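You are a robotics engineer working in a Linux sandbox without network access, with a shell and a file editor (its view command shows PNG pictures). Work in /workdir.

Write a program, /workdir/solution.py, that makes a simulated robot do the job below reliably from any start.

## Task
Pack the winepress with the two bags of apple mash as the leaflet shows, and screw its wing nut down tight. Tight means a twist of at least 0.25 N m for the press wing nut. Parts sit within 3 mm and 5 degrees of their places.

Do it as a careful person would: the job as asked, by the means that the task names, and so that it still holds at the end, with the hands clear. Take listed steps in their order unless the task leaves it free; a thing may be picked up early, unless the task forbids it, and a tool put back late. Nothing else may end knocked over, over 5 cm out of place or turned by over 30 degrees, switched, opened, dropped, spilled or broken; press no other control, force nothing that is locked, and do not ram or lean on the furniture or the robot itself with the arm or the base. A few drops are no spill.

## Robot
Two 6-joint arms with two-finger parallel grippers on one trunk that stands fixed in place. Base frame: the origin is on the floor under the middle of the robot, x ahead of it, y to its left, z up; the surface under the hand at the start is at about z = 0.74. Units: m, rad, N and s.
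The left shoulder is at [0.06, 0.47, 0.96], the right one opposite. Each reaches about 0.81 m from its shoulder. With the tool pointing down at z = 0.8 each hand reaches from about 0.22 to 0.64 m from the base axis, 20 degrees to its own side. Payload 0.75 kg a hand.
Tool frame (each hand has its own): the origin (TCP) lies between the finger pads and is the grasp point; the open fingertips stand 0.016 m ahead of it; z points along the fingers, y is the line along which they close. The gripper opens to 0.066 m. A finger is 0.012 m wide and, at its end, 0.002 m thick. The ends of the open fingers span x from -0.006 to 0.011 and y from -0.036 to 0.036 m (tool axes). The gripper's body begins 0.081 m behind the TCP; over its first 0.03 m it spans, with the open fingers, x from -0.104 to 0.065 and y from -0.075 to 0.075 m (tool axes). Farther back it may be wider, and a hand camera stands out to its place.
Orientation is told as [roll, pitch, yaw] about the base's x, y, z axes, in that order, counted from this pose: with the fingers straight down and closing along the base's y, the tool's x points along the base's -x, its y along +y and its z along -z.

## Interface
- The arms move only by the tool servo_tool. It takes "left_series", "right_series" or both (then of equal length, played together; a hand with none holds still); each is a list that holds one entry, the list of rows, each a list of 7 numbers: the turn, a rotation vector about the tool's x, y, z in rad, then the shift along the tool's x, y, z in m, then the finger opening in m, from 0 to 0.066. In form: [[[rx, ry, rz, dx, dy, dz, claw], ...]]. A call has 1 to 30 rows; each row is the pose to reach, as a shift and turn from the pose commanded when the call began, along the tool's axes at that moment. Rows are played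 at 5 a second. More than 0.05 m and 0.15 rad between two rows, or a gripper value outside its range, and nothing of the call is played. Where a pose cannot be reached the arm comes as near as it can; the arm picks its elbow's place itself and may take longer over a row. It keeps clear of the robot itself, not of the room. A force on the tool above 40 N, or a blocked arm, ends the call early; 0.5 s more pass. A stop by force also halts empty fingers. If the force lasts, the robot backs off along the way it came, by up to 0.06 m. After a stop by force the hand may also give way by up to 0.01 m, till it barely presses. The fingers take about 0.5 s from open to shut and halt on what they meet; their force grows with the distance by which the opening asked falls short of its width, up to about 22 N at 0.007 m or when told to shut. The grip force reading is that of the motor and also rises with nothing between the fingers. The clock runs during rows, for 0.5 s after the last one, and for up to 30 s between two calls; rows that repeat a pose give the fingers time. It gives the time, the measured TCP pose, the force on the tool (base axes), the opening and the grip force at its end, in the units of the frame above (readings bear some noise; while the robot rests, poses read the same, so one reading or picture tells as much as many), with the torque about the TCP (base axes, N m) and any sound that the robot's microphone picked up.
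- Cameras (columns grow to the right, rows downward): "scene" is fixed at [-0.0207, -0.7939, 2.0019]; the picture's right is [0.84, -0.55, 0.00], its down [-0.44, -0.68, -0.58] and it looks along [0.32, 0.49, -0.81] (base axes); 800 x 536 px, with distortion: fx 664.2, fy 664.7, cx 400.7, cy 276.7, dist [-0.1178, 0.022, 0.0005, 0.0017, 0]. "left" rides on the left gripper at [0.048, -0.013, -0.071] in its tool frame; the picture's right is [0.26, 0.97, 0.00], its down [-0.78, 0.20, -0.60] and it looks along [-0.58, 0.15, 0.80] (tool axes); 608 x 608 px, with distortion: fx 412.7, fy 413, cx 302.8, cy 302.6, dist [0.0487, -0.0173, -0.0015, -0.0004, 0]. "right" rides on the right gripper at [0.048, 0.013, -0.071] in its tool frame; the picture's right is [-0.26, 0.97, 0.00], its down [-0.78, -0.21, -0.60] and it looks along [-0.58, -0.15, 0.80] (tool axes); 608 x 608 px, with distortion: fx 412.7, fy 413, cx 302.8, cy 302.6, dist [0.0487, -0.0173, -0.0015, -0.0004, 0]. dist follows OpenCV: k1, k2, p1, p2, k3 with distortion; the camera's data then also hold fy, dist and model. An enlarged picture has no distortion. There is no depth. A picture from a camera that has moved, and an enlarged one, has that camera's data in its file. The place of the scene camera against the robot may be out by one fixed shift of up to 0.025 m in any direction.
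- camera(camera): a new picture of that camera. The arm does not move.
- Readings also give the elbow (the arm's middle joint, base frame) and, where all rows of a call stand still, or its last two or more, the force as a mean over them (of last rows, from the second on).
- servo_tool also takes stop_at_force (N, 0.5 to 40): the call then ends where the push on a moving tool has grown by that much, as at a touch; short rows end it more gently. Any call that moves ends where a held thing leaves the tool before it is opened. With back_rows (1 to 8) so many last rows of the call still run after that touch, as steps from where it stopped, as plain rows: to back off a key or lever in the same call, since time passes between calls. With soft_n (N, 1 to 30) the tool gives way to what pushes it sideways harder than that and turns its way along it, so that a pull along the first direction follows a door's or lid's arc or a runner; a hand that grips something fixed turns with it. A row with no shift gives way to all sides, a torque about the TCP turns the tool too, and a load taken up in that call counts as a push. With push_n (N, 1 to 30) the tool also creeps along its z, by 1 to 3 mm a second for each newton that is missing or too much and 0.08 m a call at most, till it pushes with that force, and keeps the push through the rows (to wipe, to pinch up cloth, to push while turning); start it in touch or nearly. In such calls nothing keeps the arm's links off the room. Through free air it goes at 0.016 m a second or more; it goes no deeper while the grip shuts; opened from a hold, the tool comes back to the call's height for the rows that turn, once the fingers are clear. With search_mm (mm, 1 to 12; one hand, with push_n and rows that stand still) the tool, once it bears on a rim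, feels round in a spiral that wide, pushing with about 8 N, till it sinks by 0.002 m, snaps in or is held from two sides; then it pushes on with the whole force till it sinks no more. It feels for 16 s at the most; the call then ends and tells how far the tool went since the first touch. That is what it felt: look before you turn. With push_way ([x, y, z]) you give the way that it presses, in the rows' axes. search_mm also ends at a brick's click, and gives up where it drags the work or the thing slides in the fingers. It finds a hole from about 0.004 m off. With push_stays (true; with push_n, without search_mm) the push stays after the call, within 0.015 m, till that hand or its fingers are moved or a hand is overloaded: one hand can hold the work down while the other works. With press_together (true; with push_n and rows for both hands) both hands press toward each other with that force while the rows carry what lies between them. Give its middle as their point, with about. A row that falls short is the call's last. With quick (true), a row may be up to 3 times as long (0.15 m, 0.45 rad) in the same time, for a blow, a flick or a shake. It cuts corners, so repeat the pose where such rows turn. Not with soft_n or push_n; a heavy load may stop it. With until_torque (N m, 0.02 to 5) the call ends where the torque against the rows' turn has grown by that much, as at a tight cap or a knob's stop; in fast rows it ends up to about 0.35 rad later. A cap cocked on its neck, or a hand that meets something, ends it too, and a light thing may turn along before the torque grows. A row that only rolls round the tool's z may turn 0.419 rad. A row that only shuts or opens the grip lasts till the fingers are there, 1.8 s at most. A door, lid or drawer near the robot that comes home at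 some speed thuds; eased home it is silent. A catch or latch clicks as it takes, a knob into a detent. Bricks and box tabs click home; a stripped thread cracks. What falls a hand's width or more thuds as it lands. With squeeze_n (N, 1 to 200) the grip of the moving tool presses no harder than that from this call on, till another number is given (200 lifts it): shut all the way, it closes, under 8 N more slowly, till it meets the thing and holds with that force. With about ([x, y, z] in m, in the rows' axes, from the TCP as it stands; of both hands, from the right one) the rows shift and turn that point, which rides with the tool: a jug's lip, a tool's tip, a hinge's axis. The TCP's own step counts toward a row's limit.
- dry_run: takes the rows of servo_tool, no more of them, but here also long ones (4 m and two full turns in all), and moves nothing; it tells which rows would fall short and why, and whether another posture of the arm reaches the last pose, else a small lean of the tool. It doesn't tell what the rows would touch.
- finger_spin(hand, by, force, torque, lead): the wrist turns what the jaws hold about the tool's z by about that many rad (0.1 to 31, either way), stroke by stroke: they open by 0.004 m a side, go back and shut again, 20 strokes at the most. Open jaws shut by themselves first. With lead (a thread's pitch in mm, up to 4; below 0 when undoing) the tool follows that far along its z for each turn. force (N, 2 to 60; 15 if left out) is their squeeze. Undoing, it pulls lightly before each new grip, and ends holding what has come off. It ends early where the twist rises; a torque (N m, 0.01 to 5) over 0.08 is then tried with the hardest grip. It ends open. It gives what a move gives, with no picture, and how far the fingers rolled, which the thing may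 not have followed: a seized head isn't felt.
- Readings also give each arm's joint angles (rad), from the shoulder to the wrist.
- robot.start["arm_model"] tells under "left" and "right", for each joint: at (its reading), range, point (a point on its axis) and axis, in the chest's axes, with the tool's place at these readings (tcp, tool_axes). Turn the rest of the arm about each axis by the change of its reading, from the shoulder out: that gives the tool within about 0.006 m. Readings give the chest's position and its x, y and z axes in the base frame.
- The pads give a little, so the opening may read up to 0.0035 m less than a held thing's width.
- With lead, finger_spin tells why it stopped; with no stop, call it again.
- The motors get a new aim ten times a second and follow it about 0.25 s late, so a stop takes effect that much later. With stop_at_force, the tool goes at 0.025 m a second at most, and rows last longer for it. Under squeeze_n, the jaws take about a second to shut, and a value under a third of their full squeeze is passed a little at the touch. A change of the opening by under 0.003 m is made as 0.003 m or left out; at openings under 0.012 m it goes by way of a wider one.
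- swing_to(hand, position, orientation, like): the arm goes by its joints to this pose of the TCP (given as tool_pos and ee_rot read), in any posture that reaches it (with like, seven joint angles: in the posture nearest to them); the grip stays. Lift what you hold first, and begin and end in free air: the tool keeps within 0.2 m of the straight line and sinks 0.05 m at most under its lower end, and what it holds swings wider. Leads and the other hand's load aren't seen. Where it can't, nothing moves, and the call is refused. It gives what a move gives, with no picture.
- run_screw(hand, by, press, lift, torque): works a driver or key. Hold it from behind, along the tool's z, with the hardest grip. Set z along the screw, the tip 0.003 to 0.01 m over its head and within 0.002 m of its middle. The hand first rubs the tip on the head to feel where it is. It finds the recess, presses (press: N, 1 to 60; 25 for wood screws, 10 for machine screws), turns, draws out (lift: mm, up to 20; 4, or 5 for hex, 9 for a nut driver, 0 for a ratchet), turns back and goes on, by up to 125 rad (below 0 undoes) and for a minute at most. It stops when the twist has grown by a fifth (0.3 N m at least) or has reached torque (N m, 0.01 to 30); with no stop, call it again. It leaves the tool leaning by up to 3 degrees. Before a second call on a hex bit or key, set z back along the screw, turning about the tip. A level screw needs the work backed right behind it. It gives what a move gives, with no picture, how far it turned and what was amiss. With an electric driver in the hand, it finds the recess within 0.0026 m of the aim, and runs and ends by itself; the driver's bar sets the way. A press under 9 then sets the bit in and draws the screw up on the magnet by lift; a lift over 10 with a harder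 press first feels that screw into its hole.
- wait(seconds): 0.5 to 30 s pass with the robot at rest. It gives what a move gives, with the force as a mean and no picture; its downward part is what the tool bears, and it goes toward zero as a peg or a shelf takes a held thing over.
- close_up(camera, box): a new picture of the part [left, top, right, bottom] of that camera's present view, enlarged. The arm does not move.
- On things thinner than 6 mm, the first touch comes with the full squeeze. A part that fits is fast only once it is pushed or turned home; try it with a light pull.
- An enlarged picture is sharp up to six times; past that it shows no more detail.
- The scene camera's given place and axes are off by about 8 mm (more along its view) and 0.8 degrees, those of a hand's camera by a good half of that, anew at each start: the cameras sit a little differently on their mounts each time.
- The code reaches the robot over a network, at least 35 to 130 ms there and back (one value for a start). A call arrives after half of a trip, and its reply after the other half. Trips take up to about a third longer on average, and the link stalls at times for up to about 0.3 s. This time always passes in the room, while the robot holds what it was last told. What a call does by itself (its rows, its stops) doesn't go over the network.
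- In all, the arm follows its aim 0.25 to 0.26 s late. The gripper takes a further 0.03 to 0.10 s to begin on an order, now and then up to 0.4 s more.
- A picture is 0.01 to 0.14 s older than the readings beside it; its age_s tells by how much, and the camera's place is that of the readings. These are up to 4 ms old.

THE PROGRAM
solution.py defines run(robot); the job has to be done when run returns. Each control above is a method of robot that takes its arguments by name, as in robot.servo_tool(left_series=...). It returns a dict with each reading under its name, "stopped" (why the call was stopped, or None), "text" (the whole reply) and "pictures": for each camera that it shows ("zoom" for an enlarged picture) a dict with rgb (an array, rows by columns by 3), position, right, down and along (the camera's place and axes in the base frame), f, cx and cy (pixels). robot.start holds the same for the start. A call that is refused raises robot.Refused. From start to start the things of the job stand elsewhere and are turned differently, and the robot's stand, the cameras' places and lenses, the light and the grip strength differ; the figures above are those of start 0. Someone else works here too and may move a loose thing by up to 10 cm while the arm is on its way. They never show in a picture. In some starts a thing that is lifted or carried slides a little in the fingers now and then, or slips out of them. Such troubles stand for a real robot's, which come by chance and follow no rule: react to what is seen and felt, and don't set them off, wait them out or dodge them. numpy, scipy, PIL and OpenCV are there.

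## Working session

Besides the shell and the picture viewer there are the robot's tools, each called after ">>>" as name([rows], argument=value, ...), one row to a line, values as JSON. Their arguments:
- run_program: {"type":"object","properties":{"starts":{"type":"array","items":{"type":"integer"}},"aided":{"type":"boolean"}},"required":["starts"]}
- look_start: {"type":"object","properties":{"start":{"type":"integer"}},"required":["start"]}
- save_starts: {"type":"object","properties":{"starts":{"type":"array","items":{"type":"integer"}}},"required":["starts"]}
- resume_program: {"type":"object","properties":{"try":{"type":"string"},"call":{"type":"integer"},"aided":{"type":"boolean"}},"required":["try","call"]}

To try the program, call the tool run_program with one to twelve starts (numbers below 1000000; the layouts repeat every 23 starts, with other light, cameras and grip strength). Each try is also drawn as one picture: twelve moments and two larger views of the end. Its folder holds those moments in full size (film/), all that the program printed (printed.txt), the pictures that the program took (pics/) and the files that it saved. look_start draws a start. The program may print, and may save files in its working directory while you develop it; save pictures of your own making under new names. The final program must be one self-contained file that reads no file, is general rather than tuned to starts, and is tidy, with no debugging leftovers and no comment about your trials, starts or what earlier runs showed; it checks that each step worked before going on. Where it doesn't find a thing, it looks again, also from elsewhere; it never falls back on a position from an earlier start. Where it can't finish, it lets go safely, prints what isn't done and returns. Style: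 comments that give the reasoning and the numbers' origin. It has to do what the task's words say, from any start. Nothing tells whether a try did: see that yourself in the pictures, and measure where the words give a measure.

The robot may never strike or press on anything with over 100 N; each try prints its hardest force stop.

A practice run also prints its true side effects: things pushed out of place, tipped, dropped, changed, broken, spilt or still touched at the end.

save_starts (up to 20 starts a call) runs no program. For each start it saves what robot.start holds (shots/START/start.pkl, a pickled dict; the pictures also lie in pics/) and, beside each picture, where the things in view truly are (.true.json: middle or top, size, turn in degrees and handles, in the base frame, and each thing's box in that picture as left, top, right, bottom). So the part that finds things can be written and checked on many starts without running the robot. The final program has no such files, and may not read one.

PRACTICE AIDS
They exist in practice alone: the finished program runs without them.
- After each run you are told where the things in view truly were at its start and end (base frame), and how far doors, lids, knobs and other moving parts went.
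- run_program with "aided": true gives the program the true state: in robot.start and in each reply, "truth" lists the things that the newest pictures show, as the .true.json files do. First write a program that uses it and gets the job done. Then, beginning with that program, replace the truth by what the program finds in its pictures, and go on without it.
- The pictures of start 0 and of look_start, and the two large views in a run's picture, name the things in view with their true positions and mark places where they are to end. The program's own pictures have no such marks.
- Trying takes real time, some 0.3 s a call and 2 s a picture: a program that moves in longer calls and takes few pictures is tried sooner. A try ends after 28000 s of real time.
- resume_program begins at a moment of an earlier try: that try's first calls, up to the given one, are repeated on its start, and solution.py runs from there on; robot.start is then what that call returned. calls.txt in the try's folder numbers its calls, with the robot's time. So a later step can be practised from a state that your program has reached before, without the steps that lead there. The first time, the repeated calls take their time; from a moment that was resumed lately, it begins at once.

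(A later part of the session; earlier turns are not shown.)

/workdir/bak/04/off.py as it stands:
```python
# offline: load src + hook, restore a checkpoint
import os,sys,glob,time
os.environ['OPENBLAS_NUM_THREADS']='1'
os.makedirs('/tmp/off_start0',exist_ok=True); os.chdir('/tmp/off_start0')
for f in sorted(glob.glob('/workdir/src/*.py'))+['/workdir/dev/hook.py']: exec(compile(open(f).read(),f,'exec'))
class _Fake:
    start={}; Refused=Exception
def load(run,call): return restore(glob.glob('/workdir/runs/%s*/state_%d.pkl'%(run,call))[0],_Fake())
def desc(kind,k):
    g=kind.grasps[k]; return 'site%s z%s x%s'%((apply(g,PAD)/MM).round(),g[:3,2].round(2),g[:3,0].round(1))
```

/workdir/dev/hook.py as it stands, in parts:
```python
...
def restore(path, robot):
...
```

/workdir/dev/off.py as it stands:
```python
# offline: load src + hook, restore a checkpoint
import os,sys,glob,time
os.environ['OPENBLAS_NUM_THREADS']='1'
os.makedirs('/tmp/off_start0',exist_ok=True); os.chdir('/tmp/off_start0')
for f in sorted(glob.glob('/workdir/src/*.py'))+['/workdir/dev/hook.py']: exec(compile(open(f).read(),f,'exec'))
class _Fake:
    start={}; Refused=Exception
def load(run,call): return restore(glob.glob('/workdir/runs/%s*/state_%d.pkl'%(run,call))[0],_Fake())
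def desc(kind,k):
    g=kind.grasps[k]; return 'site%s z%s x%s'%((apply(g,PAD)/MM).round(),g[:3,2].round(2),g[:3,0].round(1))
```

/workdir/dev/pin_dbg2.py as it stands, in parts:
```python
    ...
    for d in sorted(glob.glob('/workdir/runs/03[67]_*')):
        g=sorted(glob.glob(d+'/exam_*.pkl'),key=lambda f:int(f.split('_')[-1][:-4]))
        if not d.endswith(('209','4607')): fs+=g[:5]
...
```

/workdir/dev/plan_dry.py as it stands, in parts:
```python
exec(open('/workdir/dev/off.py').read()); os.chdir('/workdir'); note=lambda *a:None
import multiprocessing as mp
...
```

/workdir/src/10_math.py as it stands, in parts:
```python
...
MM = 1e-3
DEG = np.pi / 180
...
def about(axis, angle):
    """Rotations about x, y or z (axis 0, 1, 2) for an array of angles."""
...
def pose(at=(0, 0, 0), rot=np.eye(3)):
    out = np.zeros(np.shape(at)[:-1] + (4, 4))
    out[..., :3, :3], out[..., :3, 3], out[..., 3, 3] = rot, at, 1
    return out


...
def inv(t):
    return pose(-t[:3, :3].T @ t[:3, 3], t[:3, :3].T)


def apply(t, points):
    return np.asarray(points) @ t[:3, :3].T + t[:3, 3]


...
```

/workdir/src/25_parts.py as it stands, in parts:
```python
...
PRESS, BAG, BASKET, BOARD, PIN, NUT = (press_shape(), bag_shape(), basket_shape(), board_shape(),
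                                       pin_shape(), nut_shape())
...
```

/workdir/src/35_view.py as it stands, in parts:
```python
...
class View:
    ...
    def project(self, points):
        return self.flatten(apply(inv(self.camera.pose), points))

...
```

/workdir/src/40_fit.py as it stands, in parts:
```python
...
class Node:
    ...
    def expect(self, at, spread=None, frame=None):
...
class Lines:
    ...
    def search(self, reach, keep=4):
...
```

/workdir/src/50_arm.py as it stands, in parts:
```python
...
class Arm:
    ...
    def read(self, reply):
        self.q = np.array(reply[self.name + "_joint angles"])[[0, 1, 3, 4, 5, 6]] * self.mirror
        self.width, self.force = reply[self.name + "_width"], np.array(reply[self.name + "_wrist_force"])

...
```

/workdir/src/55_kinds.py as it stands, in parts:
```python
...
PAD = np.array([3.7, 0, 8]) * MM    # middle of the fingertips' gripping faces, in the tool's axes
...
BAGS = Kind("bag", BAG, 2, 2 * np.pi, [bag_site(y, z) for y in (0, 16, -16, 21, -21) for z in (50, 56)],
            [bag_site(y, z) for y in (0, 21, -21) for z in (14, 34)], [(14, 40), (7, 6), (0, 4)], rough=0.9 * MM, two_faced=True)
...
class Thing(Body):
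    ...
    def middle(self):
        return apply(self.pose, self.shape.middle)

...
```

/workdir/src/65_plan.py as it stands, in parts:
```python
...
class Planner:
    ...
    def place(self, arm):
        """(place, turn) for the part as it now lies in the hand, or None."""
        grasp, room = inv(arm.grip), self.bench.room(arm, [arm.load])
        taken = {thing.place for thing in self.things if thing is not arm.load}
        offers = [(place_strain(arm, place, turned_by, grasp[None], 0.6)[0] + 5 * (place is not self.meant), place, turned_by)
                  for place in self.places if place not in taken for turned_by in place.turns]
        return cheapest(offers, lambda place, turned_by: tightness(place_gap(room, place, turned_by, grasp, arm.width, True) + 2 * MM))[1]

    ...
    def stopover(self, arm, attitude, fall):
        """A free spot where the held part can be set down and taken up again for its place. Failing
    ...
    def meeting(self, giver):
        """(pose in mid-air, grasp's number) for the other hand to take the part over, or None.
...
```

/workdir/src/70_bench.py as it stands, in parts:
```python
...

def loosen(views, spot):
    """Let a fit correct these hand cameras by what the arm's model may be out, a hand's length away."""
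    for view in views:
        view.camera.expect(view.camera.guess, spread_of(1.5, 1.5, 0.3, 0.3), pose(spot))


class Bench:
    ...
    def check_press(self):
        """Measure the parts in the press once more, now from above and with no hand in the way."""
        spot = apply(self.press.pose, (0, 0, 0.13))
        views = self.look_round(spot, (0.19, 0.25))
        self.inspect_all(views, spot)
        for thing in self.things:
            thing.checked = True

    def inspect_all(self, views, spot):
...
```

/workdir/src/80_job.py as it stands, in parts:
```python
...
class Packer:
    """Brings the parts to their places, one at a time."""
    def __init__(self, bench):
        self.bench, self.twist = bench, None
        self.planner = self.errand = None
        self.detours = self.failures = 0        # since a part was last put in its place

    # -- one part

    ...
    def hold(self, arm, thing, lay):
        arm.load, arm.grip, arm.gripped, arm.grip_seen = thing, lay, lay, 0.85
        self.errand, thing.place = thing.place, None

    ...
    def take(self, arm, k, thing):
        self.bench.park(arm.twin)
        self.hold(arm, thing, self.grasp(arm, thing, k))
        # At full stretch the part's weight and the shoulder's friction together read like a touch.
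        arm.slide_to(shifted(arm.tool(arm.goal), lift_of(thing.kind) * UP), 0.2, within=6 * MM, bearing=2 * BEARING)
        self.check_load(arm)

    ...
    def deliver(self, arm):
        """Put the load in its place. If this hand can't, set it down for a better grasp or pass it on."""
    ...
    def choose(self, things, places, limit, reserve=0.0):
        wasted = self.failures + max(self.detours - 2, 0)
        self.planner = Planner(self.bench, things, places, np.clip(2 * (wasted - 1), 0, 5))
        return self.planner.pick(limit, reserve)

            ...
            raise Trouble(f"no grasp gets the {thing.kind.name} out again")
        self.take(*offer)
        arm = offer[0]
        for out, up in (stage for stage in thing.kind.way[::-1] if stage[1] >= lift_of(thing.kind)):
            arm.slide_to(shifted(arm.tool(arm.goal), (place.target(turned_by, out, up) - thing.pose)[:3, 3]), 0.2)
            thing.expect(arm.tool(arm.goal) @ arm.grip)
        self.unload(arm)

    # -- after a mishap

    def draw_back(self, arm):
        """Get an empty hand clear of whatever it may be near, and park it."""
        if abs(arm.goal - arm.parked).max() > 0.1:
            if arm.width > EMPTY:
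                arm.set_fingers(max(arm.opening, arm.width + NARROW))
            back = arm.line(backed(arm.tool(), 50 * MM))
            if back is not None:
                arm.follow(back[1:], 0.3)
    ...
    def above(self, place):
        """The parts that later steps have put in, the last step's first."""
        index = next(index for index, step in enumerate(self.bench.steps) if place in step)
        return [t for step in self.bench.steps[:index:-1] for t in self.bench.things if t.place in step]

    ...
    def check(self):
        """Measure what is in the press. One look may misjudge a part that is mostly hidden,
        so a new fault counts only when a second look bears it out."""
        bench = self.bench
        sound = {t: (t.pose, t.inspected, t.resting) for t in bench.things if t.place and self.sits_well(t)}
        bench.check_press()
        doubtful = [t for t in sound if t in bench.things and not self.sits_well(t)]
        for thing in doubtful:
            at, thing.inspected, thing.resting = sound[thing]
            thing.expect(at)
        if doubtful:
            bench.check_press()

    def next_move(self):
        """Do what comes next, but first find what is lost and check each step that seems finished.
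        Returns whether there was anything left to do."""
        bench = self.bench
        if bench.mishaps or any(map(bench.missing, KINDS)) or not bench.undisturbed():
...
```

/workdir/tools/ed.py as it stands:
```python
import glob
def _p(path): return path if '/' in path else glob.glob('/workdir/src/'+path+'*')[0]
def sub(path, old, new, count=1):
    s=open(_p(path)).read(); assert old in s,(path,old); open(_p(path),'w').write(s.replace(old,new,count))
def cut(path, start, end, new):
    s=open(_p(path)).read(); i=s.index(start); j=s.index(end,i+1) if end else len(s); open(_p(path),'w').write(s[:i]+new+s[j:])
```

```bash
cd /workdir && sed -n '113,162p;207,301p' src/70_bench.py
```

```text
    def look(self, arm, spot):
        """The hand camera's view, from where the arm's model puts it."""
        view = View(self.picture(arm.name), Node(arm.tool() @ arm.mount))
        view.riders, view.blockers = arm.fingers(inv(arm.mount)), arm.twin.bodies()
        view.gain = view.focal * MM / max(norm(spot - view.camera.pose[:3, 3]), 0.09)
        return view

    def refit(self, views, spot, across, thing=None, within=0.16):
        """Fit the loose parts near a spot to the hand's views. The arm's own error is taken up by
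        the parts, so that they are right as seen from this hand."""
        near = [t for t in self.things if t is thing or not t.place and norm(t.middle - spot) < within]
        for t in near:
            t.expect(t.pose, spread_of(across, 1.3, 0.5, across) if t.upright and not self.held(t) else spread_of(*[across] * 4))
        every = fit(views, self.bodies(), (2 * across, across, 2))
        for t in near:
            count, share = support(every, t)
            t.expect(t.pose if count > 25 and share > t.least_share else t.guess)
        return every

    def locate(self, thing, views, across):
        count, share = support(self.refit(views, thing.middle, across, thing), thing)
        if count < 12 or share < thing.least_share:
            self.lose(thing)
            raise Trouble(f"the {thing.kind.name} is not where it was")

    def views_of_press(self, arm, doubtful=None):
        """This hand's view and the watching one's, their cameras corrected against the press. The arm's model
        is good to about 0.7 mm at the fingertips. The parts in the press may have been nudged, so they are fitted too."""
        lookers, views = [arm] + [arm.twin] * arm.twin.watching, []
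        for looker, slack in zip(lookers, (0.7, 1.5)):
            looker.fix = np.eye(4)
            spot = apply(arm.tool(), PAD)
            views.append(self.look(looker, spot))
            views[-1].camera.expect(views[-1].camera.pose, spread_of(slack, slack, 0.25, 0.25), pose(spot))
        seated = {t: t.pose for t in self.things if t.place and t.resting and t is not doubtful}
        for t, before in seated.items():
            t.expect(t.inspected, spread_of(1.2, 0.05, 0.05, 1))
            t.pose = before
        others = as_hiders(t for t in self.things if t not in seated and t is not arm.load)
        if arm.load:                    # seen by both cameras, it ties them together
            others.append(Body(arm.load.shape, arm.tool() @ arm.grip, spread_of(2, 2, 2, 2), arm.load.rough))
        every = fit(views, [*self.fixtures, *seated, *others], (5, 2))
        for t, before in seated.items():
            count, share = support(every, t)
            t.expect(t.pose if count > 60 and share > 0.7 else before)
        arm.fix = views[0].camera.pose @ inv(views[0].camera.guess)
        for view in views:
            view.camera.expect(view.camera.pose)
        return views

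    def undisturbed(self):
        """Whether the scene camera shows no bare table where a loose part should lie."""
        view = self.overview()
        # The scene camera's error moves the outlines by some millimetres, so only table well clear of anything counts.
        green = ndimage.minimum_filter(colour_chances(view.rgb)[..., GREEN], int(12 * view.gain) | 1)
        for thing in (t for t in self.things if not t.place and t.kind is not PINS):
            pixels = view.project(apply(thing.pose, thing.shape.cloud(9 * MM)))
            pixels = pixels[view.inside(pixels)]
            pixels = pixels[trace([thing] + view.hiders, self.scene.pose[:3, 3], view.rays(pixels))[1] == 0].round().astype(int)
            if len(pixels) > 10 and green[pixels[:, 1], pixels[:, 0]].mean() > 0.55:
                return False
        return True

    # -- when something is not where it was

    def missing(self, kind):
        return kind.count - sum(thing.kind is kind for thing in self.things)

    def held(self, thing):
        return any(arm.load is thing for arm in self.arms)

    def lose(self, thing):
        if self.held(thing):
            return
        self.things.remove(thing)
        self.mishaps.append(thing.middle)
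        self.lost.append(thing)
        for pin in [t for t in self.things if thing.kind is HOLDERS and t.kind is PINS and norm(t.middle - thing.middle) < 0.05]:
            self.things.remove(pin)

    def survey(self):
        """Strike out the loose parts that the scene camera no longer shows, then look for all that is missing: where it
        was last seen, where the scene camera hints, round the press and, unless that has twice been in vain, all over the top."""
        for arm in self.arms:
            self.park(arm)
        view, ring = self.clear_overview(), [about(2, angle) @ (0.15, 0, 0) for angle in np.arange(6) * 60 * DEG]
        for thing in [t for t in self.things if not t.place and t.kind is not PINS]:
            probe = Body(thing.shape, thing.pose, spread_of(5, 1, 1, 4), thing.rough)
            count, share = support(fit([view], [probe] + as_hiders(self.bodies([thing])), (8, 4)), probe)
            if count > 12 and share < 0.6:
                self.lose(thing)
        evidence, seen = Evidence(view, self.bodies(), self.area), []
        top = apply(self.press.pose, (0, 0, 0.13))
        hints = [spot for kind in filter(self.missing, KINDS) for spot in evidence.leads(kind.shape)]
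        below = [np.r_[spot[:2], TABLE + 0.02] for spot in self.mishaps]
        if any(norm((spot - top)[:2]) < 0.16 and spot[2] > TABLE + 0.06 for spot in self.mishaps):
            self.check_press()
        all_over = sorted(work_spots(0.21) + (0.11, 0.09, 0.02), key=lambda spot: norm(spot - top)) if self.vain < 2 else []
        for spot in hints[:1] + below + hints[1:] + [top, *apply(self.press.pose, ring)] + all_over:
            if any(map(self.missing, KINDS)) and all(norm(spot - other) > 0.05 for other in seen):
                self.examine(spot)
                seen.append(spot)
        self.mishaps, self.lost = [], [thing for thing in self.lost if self.missing(thing.kind)]
        self.vain = self.vain + 1 if any(map(self.missing, KINDS)) else 0

    def look_round(self, spot, distances):
        """Up to three views of a spot: from above, and from two sides that differ as much as may be."""
        offers = []
        for arm in self.arms:
            arm.opening = WIDE_OPEN
            options = self.viewpoints(arm, spot, distances, 0.035)
            sides = unit((arm.tool(options) @ arm.mount)[:, :3, 3] - spot)
            steep = sides[:, 2] > min(0.72, np.median(np.r_[sides[:, 2], 0]))
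            offers.append((np.sum(sides[:, 2] > 0.72) - 100 * norm(arm.base[:3, 3] - spot), arm, options[steep], sides[steep]))
        _, arm, options, sides = max(offers, key=lambda offer: offer[0])
        self.park(arm.twin)
        views = []
        for _ in range(min(len(options), 3)):
            used = [unit(view.camera.pose[:3, 3] - spot) for view in views]
            self.travel(arm, options[(np.minimum(norm(sides[:, None] - used).min(1), 0.7) if used else sides[:, 2]).argmax()])
            views.append(self.look(arm, spot))
        return views

    def check_press(self):
        """Measure the parts in the press once more, now from above and with no hand in the way."""
        spot = apply(self.press.pose, (0, 0, 0.13))
        views = self.look_round(spot, (0.19, 0.25))
        self.inspect_all(views, spot)
        for thing in self.things:
            thing.checked = True

    def inspect_all(self, views, spot):
        seated = [t for t in self.things if t.place and t.kind is not NUTS]
        for t in seated:
            t.expect(t.pose, spread_of(2, 0.1, 0.1, 2) if t.resting else spread_of(3, 3, 3, 3))
        loosen(views, spot)
        every = fit(views, self.fixtures + seated + as_hiders(t for t in self.things if t not in seated), (6, 3, 1.5))
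        for view in views:
            view.camera.expect(view.camera.pose)
        plain = [t for t in seated if support(every, t)[0] > (40 if t.kind is PINS else 120)]
        for t in seated:
            t.expect(t.pose if t in plain else t.guess)
        for t in plain:
            self.inspect(t, views, self.buried(t))
```

```bash
cd /workdir && sed -n '84,92p;140,175p;232,290p' dev/hook.py | cut -c1-260; cat > dev/twine.py <<'E'
exec(open('/workdir/dev/off.py').read())
import re
def patches():
    for d in sorted(glob.glob('/workdir/runs/04[3-6]_start*')+glob.glob('/workdir/runs/05[23]_start*')):
        files=sorted(glob.glob(d+'/exam_*.pkl'),key=lambda f:int(re.search(r'exam_(\d+)',f)[1]))
        yield d,files
print(sum(len(f) for d,f in patches()))
E
python3 dev/twine.py; grep -n "def _dump" -A12 dev/hook.py; grep -n "def restore" -A12 dev/hook.py
```

```text
    if not c: return '?'
    t = min(c, key=lambda t: norm(apply(_to_world(), t['centre']) - m)); return '%s tilt %s' % (((m - apply(_to_world(), t['centre'])) / MM).round(), t.get('tilt'))
@after(Bench, 'look_round')
def _(views, b, spot, *a):
    note('EXAMINE', spot, len(views)); _D.n += 1
    if views: cv2.imwrite('e%04d.jpg' % _D.n, tile([v.rgb[..., ::-1].clip(0, 255).astype(np.uint8) for v in views], 3)); _dump('exam_%d.pkl' % _D.calls, (b, views, spot, _D.truth))
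@after(Bench, 'make_out')
def _(t, b, kind, views, spot):
    note('MADE OUT f%d' % _D.n, kind.name, t and '%s up %s err %s' % (t.middle, t.pose[2, :3], _tru(kind, t.middle)))
def _(r, c, *a): note('NUT f%d' % _D.n, c.arm.name, 'lean %.0f' % (np.arccos(-c.rot[2, 2]) / DEG), _sup(c.nut), 'z %.1f yaw %.0f' % ((c.height - TABLE) / MM, yaw_of(c.nut.pose) / DEG), _nut())
@after(Crank, 'push')
def _(r, c, by, force=0, **k): note('  crank %.0f F %.1f: angle %.0f went %.1f twist %.2f' % (by / DEG, force, c.angle / DEG, r[0] / DEG, r[1]), c.arm.force)
@after(Bench, 'undisturbed')
def _(r, b):
    if not r: note('TROUBLE disturbed')
@after(Planner, 'pick')
def _(r, p, *a, **k):
    if r is None: return
    g = p.kind.grasps[r[1]]
    note('PICK', p.kind.name, r[0].name, r[2].middle, 'site', (apply(g, PAD) / MM).round(), 'lean %.0f' % (np.arccos(-(r[2].pose @ g)[2, 2]) / DEG), '' if p.kind.true[r[1]] else 'ROLL')

_D.moves = []
_follow = Arm.follow
def _f(a, path, pace=0.8, free=True, **k):
    q0 = a.q.copy(); _follow(a, path, pace, free, **k)
    _D.moves.append((a.name, q0, a.goal.copy(), inverse(inv(a.shoulder) @ a.sent), a.q.copy(), a.way.copy(), a.load and a.load.kind.name, free, a.force.copy(), _D.calls))
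Arm.follow = _f
# ---- practice drops: the fingers are opened on the way
_INJECT = float(open('/workdir/dev/inject.txt').read()) * (2300 <= _START < 4600); _luck = np.random.default_rng(_START + 1000); _dropped = set()
_travel = Bench.travel
def _drop(b, arm, goal):
    arm.fix = np.eye(4); path = between([arm.goal, *b.room(arm, alone=False).route(goal)], 0.02); path = path[1:int(len(path) * _luck.uniform(.15, .85)) + 4]
    if len(path) > 6: arm.follow(path[:-5], .35)
    t = arm.tool(arm.goal); low = apply(t @ arm.grip, arm.load.shape.corners)[:, 2].min() - TABLE
    for _ in range(5 if _luck.random() < .6 else 0):
        line = arm.line(pose(t[:3, 3], turn(_luck.normal(0, .2, 3)) @ t[:3, :3]))
        if line is not None and b.room(arm).clearance(line, arm.width, arm.grip, arm.load.shape).min() > .008: arm.follow(line[1:], .5); break
    note('INJECT', arm.load.kind.name, arm.tool()[:3, 3], 'above table %.0f' % (low / MM))
    arm.opening = min(arm.width + .004 + .008 * _luck.random(), WIDE_OPEN); arm.follow(path[-5:] - path[-6:][0] + arm.goal, .35)
    arm.anchored = False; raise Trouble('practice drop')
def _tr(b, arm, goal, *a):
    key = sum(t.place is not None for t in b.things)
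    if arm.load and getattr(_D, 'drop_now', False): _D.drop_now = False; _drop(b, arm, goal)
    if arm.load and key not in _dropped:
        _dropped.add(key)
                att = about(1, tilt * DEG); fall = pose(thing.shape.middle + (np.sign(tilt) * .04, 0, -.02), about(1, np.sign(tilt) * np.pi / 2 - tilt * DEG)) @ pose(-thing.shape.middle)
                def stop(arm, attitude, fall, pl=P.planner):
                    poses, down = pl.free_spots(arm, attitude, fall); keep = thing.pose
                    try:
                        for k in np.argsort(down + 2 * rng.random(len(down)))[::3][:300]:
                            if reach_gap(b.room(arm), pl.kind, poses[k], inv(arm.grip), arm.width + ROOMY) < 3 * MM: continue
                            thing.pose = poses[k] @ fall; thing.pose[2, 3] += TABLE - apply(thing.pose, BAG.corners)[:, 2].min()
                            if gaps_to(apply(thing.pose, BAG.cloud(9 * MM))[None].astype(np.float32), b.bodies([thing]), .04)[0] < .03: continue
                            load, arm.load = arm.load, None; o = Shove(b, thing).offer; arm.load = load
                            if o and len(o[1]) > 4: return poses[k]
                    finally: thing.pose = keep
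                P.planner.stopover = stop; P.set_down(offer[0], [(att, fall)]); continue
            t = lying[0]; s = Shove(b, t)
            if not s.offer: break
            arm, tools, travel = s.offer; up, at = t.pose[2, 0], t.middle; end = np.sign(t.pose[:3, 2] @ travel); _D.strokes = []
            s.carry_out(); b.survey()
            if len(tools) > 4:
                new = min(bags(), key=lambda u: norm(u.middle - at)); n += 1; z = tools[1][:3, 2]; f = unit(travel); rad = unit((at - arm.base[:3, 3]) * (1, 1, 0))
                note('TRIAL up %.0f end %.0f edge %.0f F %d fork %.0f drop %d quick %d radial %.1f lean %.0f side %.0f Fz %.0f moved %.0f %.0f -> %s' % (up, end, EDGE / MM, PRESSURE, FORK / MM, drop, quick, f @ rad, np.arcsin(z @ f) / DEG, np.arcsin(z @ np.cro
        except Trouble:
            try: P.recover()
            except Trouble: pass
def flip_over(robot):
    b = Bench(robot); b.set_up(); P = _D.packer = Packer(b); kind = BOARDS
    try:
        P.planner = Planner(b, [t for t in b.things if t.kind is kind], b.steps[3])
        offer = P.planner.pick(0); P.take(*offer); P.planner.endings = []; arm = offer[0]
        usual, lean = kind.usual, leaning
        kind.usual = (kind.grasps[:, 2, 2] > 0.85) & kind.true; globals()['leaning'] = lambda tools, most: np.zeros(len(tools))
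        try: m = P.planner.meeting(arm)
        finally: kind.usual = usual; globals()['leaning'] = lean
        note('FLIP meeting', m and m[0][:3, 3])
        if m: P.hand_over(arm, *m); note('FLIP', P.set_down(arm.twin, [(about(0, np.pi), np.eye(4))]))
        P.recover()
    except Trouble: P.recover()
    checkpoint(P)
    try: P.pack()
    except Trouble as e: print('Stopping', e)
    P.stand_back(); P.report()
def finish_exp(P):
    k = 1 - (_START // 2300) % 2; P.bench.steps = P.bench.steps[k:k + 1]; P.twist = 1; _D.moves_left = 9 if k else 4
    try: P.pack()
    except Trouble as e: print('Stopping', e)
_next = Packer.next_move
def _nm(p):
    _D.moves_left = getattr(_D, 'moves_left', 999) - 1
    return _D.moves_left >= 0 and _next(p)
Packer.next_move = _nm
@after(Shove, '__init__')
def _(r, s, b, t, *a): note('SHOVE', t.kind.name, t.middle, s.offer and (s.offer[0].name, 'travel', s.offer[2], 'z', s.offer[1][1][:3, 2], 'n', len(s.offer[1])))
_carry = Shove.carry_out
def _co(s):
    arm = s.offer[0]; fo = Arm.follow
    def stepwise(a, path, pace=0.8, free=True, **k):
        if free: return fo(a, path, pace, free, **k)
        fo(a, path, pace, free, **k); _D.strokes = getattr(_D, 'strokes', []) + [a.force[2]]
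    Arm.follow = stepwise
    try: _carry(s)
    finally: Arm.follow = fo; note('SHOVED', arm.force)
680
301:def _dump(path, obj):
302-    names = {id(v): k for k, v in _globals().items()}
303-    class P(pickle.Pickler):
304-        def persistent_id(s, o): return 'robot' if isinstance(o, _Robot) else 'Planner' if isinstance(o, Planner) else names.get(id(o))
305-    with open(path, 'wb') as f: P(f).dump(obj)
306-def restore(path, robot):
307-    r = _Robot(robot); g = _globals()
308-    class U(pickle.Unpickler):
309-        def persistent_load(s, k): return r if k == 'robot' else g[k]
310-    _D.calls = int(path.split('_')[-1][:-4])
311-    o = U(open(path, 'rb')).load(); _D.bench = o[0] if isinstance(o, tuple) else getattr(o, 'bench', o)
312-    for a in _D.bench.arms: a.__dict__.setdefault('watching', False); a.__dict__.setdefault('retreat', [a.parked]); a.twin = _D.bench.other(a)
313-    _D.bench.__dict__.setdefault('lost', [])
306:def restore(path, robot):
307-    r = _Robot(robot); g = _globals()
308-    class U(pickle.Unpickler):
309-        def persistent_load(s, k): return r if k == 'robot' else g[k]
310-    _D.calls = int(path.split('_')[-1][:-4])
311-    o = U(open(path, 'rb')).load(); _D.bench = o[0] if isinstance(o, tuple) else getattr(o, 'bench', o)
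312-    for a in _D.bench.arms: a.__dict__.setdefault('watching', False); a.__dict__.setdefault('retreat', [a.parked]); a.twin = _D.bench.other(a)
313-    _D.bench.__dict__.setdefault('lost', [])
314-    if isinstance(o, Packer): o.__dict__.setdefault('failures', 0)
315-    for t in _D.bench.things: t.__dict__.setdefault('inspected', t.pose); t.__dict__.setdefault('fumbles', 0); t.__dict__.setdefault('creep', np.zeros(3))
316-    for p in sum(getattr(_D.bench, 'steps', []), []): p.lead = p.lead if np.ndim(p.lead) else np.array([0, 1.5 * MM, 1.5 * DEG]) * (p.lead > 0)
317-    return o
318-_D.views = []
```

```bash
cd /workdir && cat > dev/twine.py <<'E'
exec(open('/workdir/dev/off.py').read())
import re,pickle
note=lambda *a,**k:None
part=int(sys.argv[1]); out=[]
for d in sorted(glob.glob('/workdir/runs/04[3-6]_start*')+glob.glob('/workdir/runs/05[23]_start*'))[part::2]:
    files=sorted(glob.glob(d+'/exam_*.pkl'),key=lambda f:int(re.search(r'exam_(\d+)',f)[1]))
    for f in files:
        try: b,views,spot,_=restore(f,_Fake())
        except Exception as e: print(f,e); break
        bags=[t for t in b.things if t.kind is BAGS and t.place]
        if len(bags)<2 or abs(spot[2]-0.87)>0.01: continue
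        if any(t.place and t.kind is not BAGS for t in b.things): break
        try: b.inspect_all(views,spot)
        except Exception as e: print(f,e); break
        for t in bags:
            g=np.stack(np.meshgrid(np.arange(0,60,.5),np.arange(-55,55,.5),68.3,indexing='ij'),-1)[:,:,0]*MM
            P=[cv2.remap(v.rgb,*v.project(apply(t.pose,g)).astype(np.float32).transpose(2,0,1),cv2.INTER_LINEAR) for v in views]
            out.append((os.path.basename(d),np.array(P).clip(0,255).astype(np.uint8),[apply(inv(t.pose),v.camera.pose[:3,3]) for v in views]))
        break
pickle.dump(out,open('/tmp/twine%d.pkl'%part,'wb'))
E
(python3 dev/twine.py 0 & python3 dev/twine.py 1; wait) 2>&1 | tail -5; python3 - <<'E'
import pickle,numpy as np,cv2
o=pickle.load(open('/tmp/twine0.pkl','rb'))+pickle.load(open('/tmp/twine1.pkl','rb')); o.sort(key=lambda r:r[0])
print(len(o))
T=[]
for n,P,c in o:
    im=cv2.resize(P[0][...,::-1],(140,76),interpolation=cv2.INTER_AREA); cv2.putText(im,n[:3]+'_'+n[9:],(0,9),0,0.33,(255,0,0),1); T.append(im)
while len(T)%10: T.append(T[0]*0)
cv2.imwrite('/tmp/sheet.png',np.vstack([np.hstack(T[i:i+10]) for i in range(0,len(T),10)]))
E
```

```text
132
```

View /tmp/sheet.png

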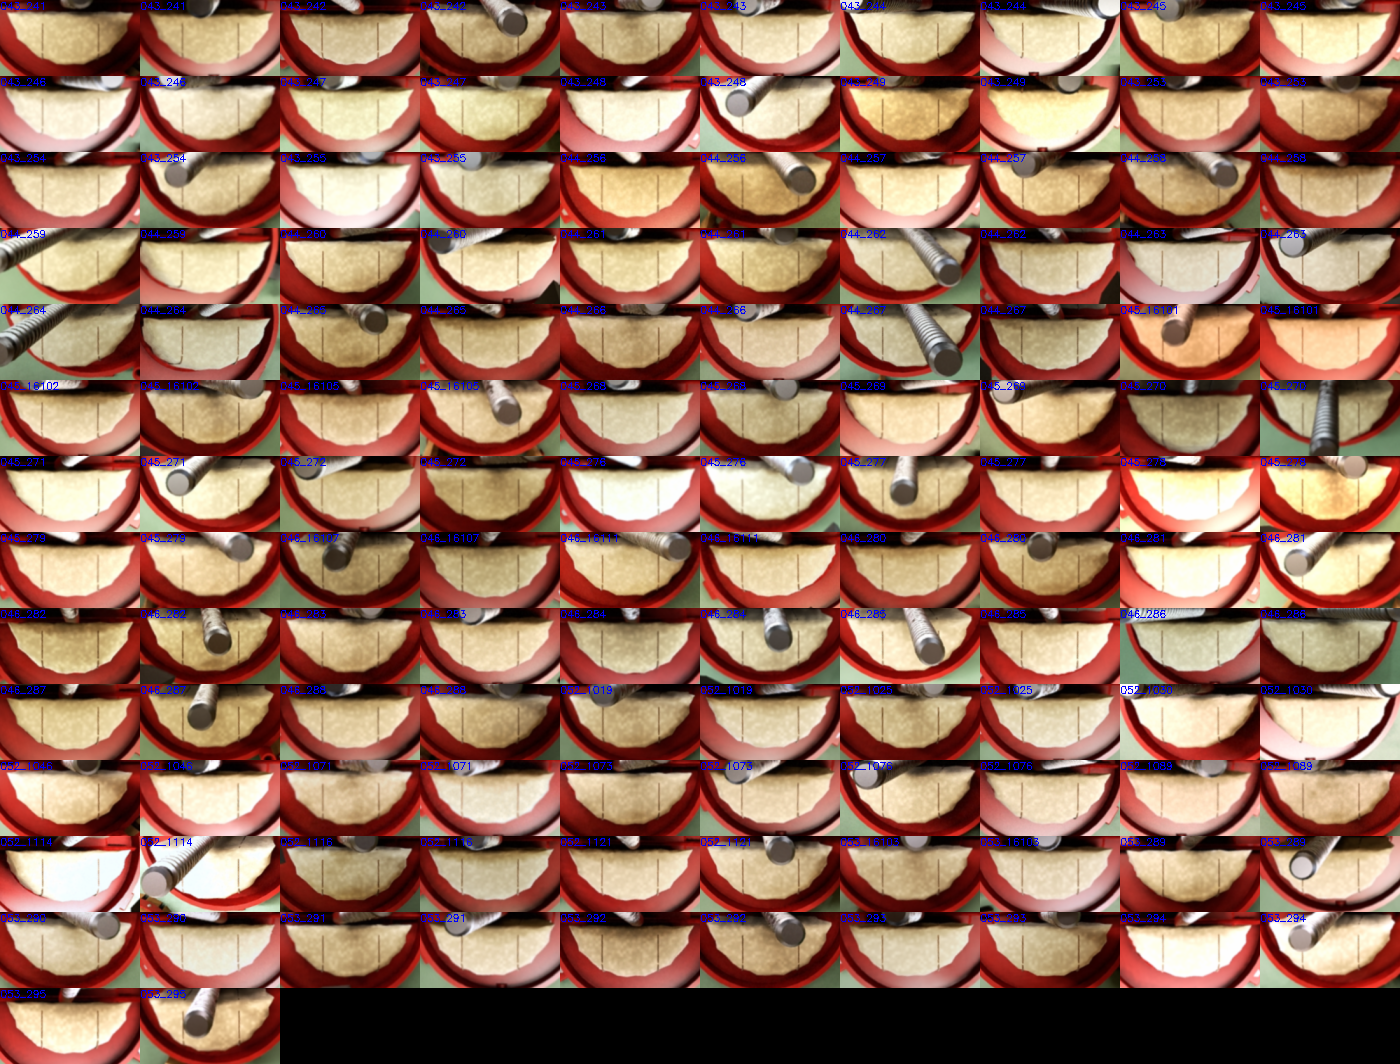

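```bash
cd /workdir && cat > /tmp/tw2.py <<'E'
import pickle,numpy as np,cv2
from scipy import ndimage
o=pickle.load(open('/tmp/twine0.pkl','rb'))+pickle.load(open('/tmp/twine1.pkl','rb')); o.sort(key=lambda r:r[0])
def score(P,y0):
    # P: [x 0..60 by .5, y -55..55 by .5]
    best=[]
    for p in P:
        g=np.log(p.astype(float).mean(-1)+8)[2*26:2*40]
        dark=np.minimum(g[:,:-10],g[:,10:])-g[:,5:-5]     # against 2.5 mm either side
        prof=np.median(dark,0); ys=np.arange(-55,55,.5)[5:-5]
        best.append([prof[abs(ys-s*y0)<3].max() for s in (1,-1)])
    return np.array(best)
R=[]
for n,P,c in o:
    s=score(P,22); z=score(P,10)
    R.append((s.max(0).mean(),z.max(0).mean(),n,s.round(2).tolist(),P))
R.sort(key=lambda r:r[0])
for r in R[:14]: print('%.3f %.3f'%r[:2],r[2],r[3])
print(np.percentile([r[0] for r in R],[10,25,50,90]),np.percentile([r[1] for r in R],[50,90,99,100]))
cv2.imwrite('/tmp/sheet.png',np.vstack([np.hstack([np.hstack(list(r[4][:3,:,:,::-1])) for r in R[i:i+2]]) for i in range(0,12,2)]))
E
python3 /tmp/tw2.py
```

```text
0.006 0.004 043_start249 [[0.0, 0.0], [0.01, 0.0], [0.0, 0.0]]
0.200 0.061 043_start246 [[0.2, 0.19], [0.2, 0.2], [0.2, 0.13]]
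0.207 0.076 046_start281 [[0.23, 0.01], [0.26, 0.13], [0.25, 0.15]]
0.212 0.050 044_start259 [[0.22, 0.2], [0.17, 0.16], [0.18, 0.07]]
0.220 -0.000 043_start247 [[0.22, 0.2], [0.24, 0.19], [0.21, 0.11]]
0.220 -0.001 045_start16105 [[0.14, 0.25], [0.19, 0.23], [0.14, 0.18]]
0.221 0.002 045_start16101 [[0.22, 0.22], [0.16, 0.12], [0.15, 0.13]]
0.229 -0.001 045_start279 [[0.24, 0.22], [-0.08, 0.18], [0.18, 0.22]]
0.230 0.003 044_start259 [[0.2, 0.2], [0.24, 0.21], [0.16, 0.22]]
0.241 -0.001 043_start253 [[0.25, 0.24], [0.14, 0.21], [0.18, 0.22]]
0.241 0.011 043_start248 [[0.25, 0.13], [0.29, 0.19], [0.27, -0.15]]
0.242 0.006 043_start255 [[0.25, 0.23], [0.13, 0.14], [-0.14, 0.21]]
0.245 0.002 043_start255 [[0.18, 0.19], [0.12, 0.09], [0.29, 0.2]]
0.249 0.084 043_start254 [[0.23, 0.23], [0.27, 0.21], [0.25, 0.23]]
[0.24874492 0.28919544 0.33297746 0.4343338 ] [0.00443327 0.05071847 0.15363788 0.17125031]
```

View /tmp/sheet.png

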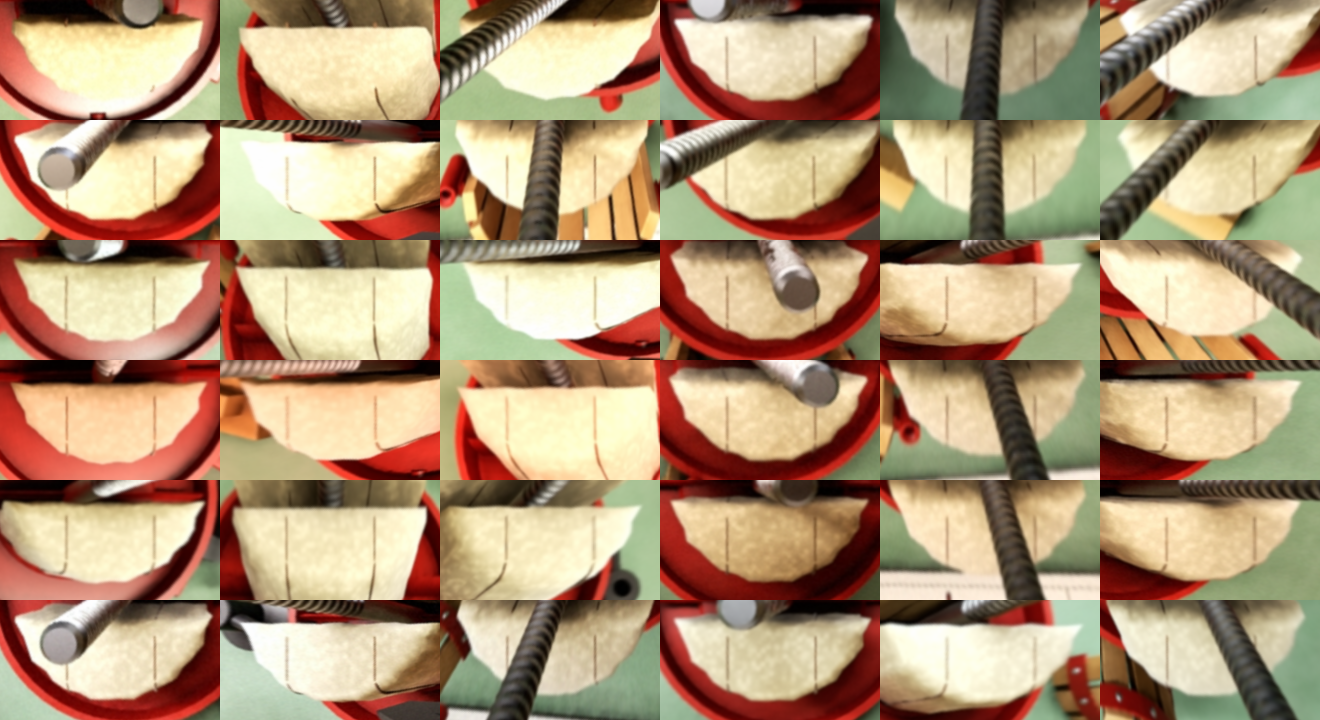

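```bash
cd /workdir && cat >> /tmp/tw2.py <<'E'
cnt=[(int((np.array(r[3])>0.08).sum()),np.size(r[3])) for r in R]
import collections; print(sorted(collections.Counter(cnt).items()))
null=[int((score(r[4],10)>0.08).sum()) for r in R]; print(collections.Counter(null))
E
python3 /tmp/tw2.py | tail -2; python3 - <<'E'
import sys; sys.path.insert(0,'/workdir/tools')
from ed import *
sub('70','''def loosen(views, spot):''','''def upside_down(bag, views):
    """Two cords run over a bag's top, 22 mm either side of its middle; its underside shows none. They look
    some 20 per cent darker than the cloth 2.5 mm beside them, though the spindle may hide one from a view."""
    strip, seen = np.stack(np.meshgrid(np.arange(26, 40), np.arange(-5.5, 6, 0.5), 68.3), -1)[:, :, 0], []
    for view in views:
        for side in (22, -22):
            u, v = np.moveaxis(view.project(apply(bag.pose, (strip + (0, side, 0)) * MM)), -1, 0)
            grey = np.log(ndimage.map_coordinates(view.rgb.mean(-1), (v, u), order=1) + 8)
            seen.append(np.median(np.minimum(grey[:-10], grey[10:]) - grey[5:-5], 1).max() > 0.08)
    return sum(seen) < len(seen) / 3


def loosen(views, spot):''')
sub('70','''        """Measure the parts in the press once more, now from above and with no hand in the way."""''',
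 '''        """Measure the parts in the press once more, now from above and with no hand in the way. Returns the views."""''')
sub('70','''            thing.checked = True
''','''            thing.checked = True
        return views
''')
sub('80','''        bench.check_press()
        doubtful =''','''        views = bench.check_press()
        doubtful =''')
sub('80','''        if doubtful:
            bench.check_press()
''','''        if doubtful:
            views = bench.check_press()
        for bag in [t for t in bench.things if t.kind is BAGS and t.place and t.resting and not self.above(t.place)]:
            if self.turnovers < 3 and upside_down(bag, views):
                self.turn_over(bag)
                break
''')
sub('80','''    # -- after a mishap
''','''    def turn_over(self, bag):
        """A bag that has tumbled may have gone in upside down. It changes hands to come the right way up."""
        self.turnovers += 1
        bag.expect(bag.pose @ FLIP_BAG)
        offer = self.choose([bag], [bag.place], 0)
        if offer:
            self.take(*offer)
            self.deliver(offer[0])
        else:
            bag.expect(bag.inspected)

    # -- after a mishap
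''')
sub('80','''        self.detours = self.failures = 0        # since a part was last put in its place
''','''        self.detours = self.failures = 0        # since a part was last put in its place
        self.turnovers = 0
''')
sub('80','bag.pose @ FLIP_BAG','bag.pose @ pose(BAG.middle, about(0, np.pi)) @ pose(-BAG.middle)')
E
cat > dev/turn_dry.py <<'E'
exec(open('/workdir/dev/off.py').read())
import re,copy
note=lambda *a,**k:None
for d in sorted(glob.glob('/workdir/runs/04[56]_start*')+glob.glob('/workdir/runs/05[23]_start*'))[int(sys.argv[1])::4]:
    files=sorted(glob.glob(d+'/exam_*.pkl'),key=lambda f:int(re.search(r'exam_(\d+)',f)[1]))
    for f in files:
        b,views,spot,_=restore(f,_Fake())
        bags=[t for t in b.things if t.kind is BAGS and t.place]
        if len(bags)<2 or abs(spot[2]-0.87)>0.01: continue
        b.inspect_all(views,spot); P=Packer(b)
        for a in b.arms: a.q=a.goal=a.parked.copy()
        for bag in bags:
            t0=time.time(); ud=upside_down(bag,views)
            bag.expect(bag.pose @ pose(BAG.middle, about(0, np.pi)) @ pose(-BAG.middle))
            o=P.choose([bag],[bag.place],0); msg='NO PICK'
            if o:
                arm,k,_=o; place=bag.place; lay=inv(BAGS.grasps[k]); arm.width=BAGS.widths[k]; P.hold(arm,bag,lay)
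                msg='%s %s lean %.0f'%(arm.name,(apply(BAGS.grasps[k],PAD)/MM).round(),np.arccos(-(bag.pose@BAGS.grasps[k])[2,2])/DEG)
                msg+=' place %s'%(P.planner.place(arm) is not None)
                msg+=' down %s'%(P.planner.stopover(arm,*BAGS.rests[0]) is not None)
                m=P.planner.meeting(arm)
                msg+=' meet '+('NONE' if m is None else '%s up %s site %s'%(m[0][:3,3].round(2),m[0][2,:3].round(1),(apply(BAGS.grasps[m[1]],PAD)/MM).round()))
                arm.load=None; bag.place=place
            bag.expect(bag.inspected)
            print(os.path.basename(d),bag.middle[:2].round(2),ud,msg,'%.0fs'%(time.time()-t0),flush=True)
        break
E
(timeout 280 python3 dev/turn_dry.py 0 > /tmp/t0.txt 2>&1 & timeout 280 python3 dev/turn_dry.py 1 > /tmp/t1.txt 2>&1; wait); cat /tmp/t0.txt /tmp/t1.txt | cut -c1-190
```

```text
[((0, 6), 1), ((4, 6), 3), ((5, 6), 36), ((6, 6), 92)]
Counter({0: 115, 1: 17})
045_start16101 [ 0.46 -0.01] False right [30. 21. 14.] lean 24 place False down False meet [0.3  0.06 0.9 ] up [-0.3  0.9  0.4] site [31.  0. 50.] 5s
045_start16101 [ 0.4  -0.02] False right [ 30. -21.  14.] lean 24 place False down False meet [ 0.32 -0.08  0.89] up [-0.4 -0.9 -0. ] site [31.  0. 50.] 6s
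045_start269 [ 0.46 -0.01] False right [ 30. -21.  14.] lean 24 place False down False meet [ 0.32 -0.08  0.89] up [-0.4 -0.9 -0. ] site [31.  0. 50.] 5s
045_start269 [ 0.52 -0.02] False right [30. 21. 14.] lean 40 place False down False meet [ 0.34 -0.    0.92] up [-0.9  0.3  0.3] site [31.  0. 50.] 4s
045_start276 [ 0.47 -0.1 ] False right [ 30. -21.  14.] lean 24 place False down False meet [ 0.32 -0.08  0.89] up [-0.4 -0.9 -0. ] site [31.  0. 50.] 4s
045_start276 [ 0.53 -0.1 ] False right [30. 21. 14.] lean 24 place False down False meet [0.3  0.06 0.9 ] up [-0.3  0.9  0.4] site [31.  0. 50.] 4s
046_start281 [0.45 0.02] False right [ 30. -21.  14.] lean 24 place False down False meet [ 0.32 -0.08  0.89] up [-0.4 -0.9 -0. ] site [31.  0. 50.] 6s
046_start281 [0.51 0.02] False right [30. 21. 14.] lean 32 place False down False meet [ 0.37 -0.08  0.87] up [0.4 0.9 0.1] site [31.  0. 50.] 5s
046_start285 [ 0.6  -0.11] False right [30. 21. 14.] lean 32 place False down False meet [ 0.37 -0.08  0.87] up [0.4 0.9 0.1] site [31.  0. 50.] 3s
046_start285 [ 0.54 -0.11] False right [ 30. -21.  14.] lean 24 place False down False meet [ 0.32 -0.08  0.89] up [-0.4 -0.9 -0. ] site [31.  0. 50.] 3s
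052_start1019 [ 0.48 -0.17] False right [30. 21. 14.] lean 24 place False down False meet [0.27 0.   0.89] up [ 0.9 -0.4 -0.1] site [31.  0. 50.] 4s
052_start1019 [ 0.42 -0.17] False right [ 30. -21.  14.] lean 24 place False down False meet [ 0.3  -0.    0.95] up [-0.9  0.4 -0.1] site [31.  0. 50.] 5s
052_start1071 [ 0.54 -0.07] False right [30. 21. 14.] lean 24 place False down False meet [ 0.37 -0.08  0.87] up [ 0.4  0.9 -0. ] site [31.  0. 50.] 3s
052_start1071 [ 0.48 -0.07] False right [ 30. -21.  14.] lean 24 place False down False meet [ 0.32 -0.08  0.89] up [-0.4 -0.9 -0. ] site [31.  0. 50.] 4s
052_start1114 [ 0.43 -0.12] False right [ 30. -21.  14.] lean 24 place False down False meet [ 0.32 -0.08  0.89] up [-0.4 -0.9 -0. ] site [31.  0. 50.] 6s
052_start1114 [ 0.49 -0.12] False right [30. 21. 14.] lean 24 place False down False meet [ 0.37 -0.08  0.87] up [ 0.4  0.9 -0. ] site [31.  0. 50.] 4s
053_start16103 [ 0.51 -0.09] False right [30. 21. 14.] lean 24 place False down False meet [0.34 0.04 0.93] up [-0.8  0.3  0.5] site [31.  0. 50.] 3s
053_start16103 [ 0.45 -0.09] False right [ 30. -21.  14.] lean 24 place False down False meet [ 0.32 -0.08  0.89] up [-0.4 -0.9 -0. ] site [31.  0. 50.] 5s
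053_start292 [ 0.47 -0.03] False right [ 30. -21.  14.] lean 24 place False down False meet [ 0.32 -0.08  0.89] up [-0.4 -0.9 -0. ] site [31.  0. 50.] 6s
053_start292 [ 0.53 -0.03] False left [ 30. -21.  14.] lean 32 place False down False meet [ 0.38 -0.02  0.86] up [ 0.8 -0.6 -0. ] site [31.  0. 50.] 5s
045_start16102 [ 0.43 -0.1 ] False right [ 30. -21.  14.] lean 24 place False down False meet [ 0.32 -0.08  0.89] up [-0.4 -0.9 -0. ] site [31.  0. 50.] 6s
045_start16102 [ 0.5  -0.11] False right [30. 21. 14.] lean 24 place False down False meet [ 0.37 -0.08  0.87] up [ 0.4  0.9 -0. ] site [31.  0. 50.] 4s
045_start270 [ 0.48 -0.08] False right [ 30. -21.  14.] lean 24 place False down False meet [ 0.32 -0.08  0.89] up [-0.4 -0.9 -0. ] site [31.  0. 50.] 4s
045_start270 [ 0.54 -0.08] False right [30. 21. 14.] lean 24 place False down False meet [ 0.37 -0.08  0.87] up [ 0.4  0.9 -0. ] site [31.  0. 50.] 3s
045_start277 [ 0.47 -0.06] False right [30. 21. 14.] lean 24 place False down False meet [ 0.37 -0.08  0.87] up [ 0.4  0.9 -0. ] site [31.  0. 50.] 5s
045_start277 [ 0.4  -0.06] False left [30. 21. 14.] lean 24 place False down False meet [0.3  0.09 0.93] up [-1.   0.1  0.3] site [31.  0. 50.] 6s
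046_start16107 [ 0.5  -0.13] False right [30. 21. 14.] lean 24 place False down False meet [ 0.37 -0.08  0.87] up [ 0.4  0.9 -0. ] site [31.  0. 50.] 4s
046_start16107 [ 0.44 -0.13] False right [ 30. -21.  14.] lean 24 place False down False meet [ 0.32 -0.08  0.89] up [-0.4 -0.9 -0. ] site [31.  0. 50.] 5s
046_start282 [ 0.5 -0.1] False right [ 30. -21.  14.] lean 24 place False down False meet [ 0.32 -0.08  0.89] up [-0.4 -0.9 -0. ] site [31.  0. 50.] 3s
046_start282 [ 0.56 -0.1 ] False right [30. 21. 14.] lean 32 place False down False meet [ 0.37 -0.08  0.87] up [0.4 0.9 0.1] site [31.  0. 50.] 3s
046_start286 [ 0.42 -0.11] False right [ 30. -21.  14.] lean 24 place False down False meet [ 0.32 -0.08  0.89] up [-0.4 -0.9 -0. ] site [31.  0. 50.] 6s
046_start286 [ 0.48 -0.11] False right [30. 21. 14.] lean 24 place False down False meet [ 0.37 -0.08  0.87] up [ 0.4  0.9 -0. ] site [31.  0. 50.] 5s
052_start1025 [ 0.52 -0.11] False right [30. 21. 14.] lean 24 place False down False meet [ 0.37 -0.08  0.87] up [ 0.4  0.9 -0. ] site [31.  0. 50.] 3s
052_start1025 [ 0.46 -0.11] False right [ 30. -21.  14.] lean 24 place False down False meet [ 0.32 -0.08  0.89] up [-0.4 -0.9 -0. ] site [31.  0. 50.] 5s
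052_start1073 [ 0.47 -0.1 ] False right [30. 21. 14.] lean 24 place False down False meet [ 0.37 -0.08  0.87] up [ 0.4  0.9 -0. ] site [31.  0. 50.] 4s
052_start1073 [ 0.4 -0.1] False right [ 30. -21.  14.] lean 24 place False down False meet [ 0.32 -0.08  0.89] up [-0.4 -0.9 -0. ] site [31.  0. 50.] 6s
052_start1116 [ 0.53 -0.13] False right [30. 21. 14.] lean 24 place False down False meet [ 0.37 -0.08  0.87] up [ 0.4  0.9 -0. ] site [31.  0. 50.] 3s
052_start1116 [ 0.47 -0.13] False right [ 30. -21.  14.] lean 24 place False down False meet [ 0.32 -0.08  0.89] up [-0.4 -0.9 -0. ] site [31.  0. 50.] 5s
053_start289 [ 0.51 -0.11] False right [30. 21. 14.] lean 24 place False down False meet [ 0.37 -0.08  0.87] up [ 0.4  0.9 -0. ] site [31.  0. 50.] 3s
053_start289 [ 0.44 -0.11] False right [ 30. -21.  14.] lean 24 place False down False meet [ 0.32 -0.08  0.89] up [-0.4 -0.9 -0. ] site [31.  0. 50.] 5s
053_start293 [ 0.49 -0.08] False right [ 30. -21.  14.] lean 24 place False down False meet [ 0.32 -0.08  0.89] up [-0.4 -0.9 -0. ] site [31.  0. 50.] 5s
053_start293 [ 0.55 -0.08] False right [30. 21. 14.] lean 24 place False down False meet [ 0.37 -0.08  0.87] up [ 0.4  0.9 -0. ] site [31.  0. 50.] 3s
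```

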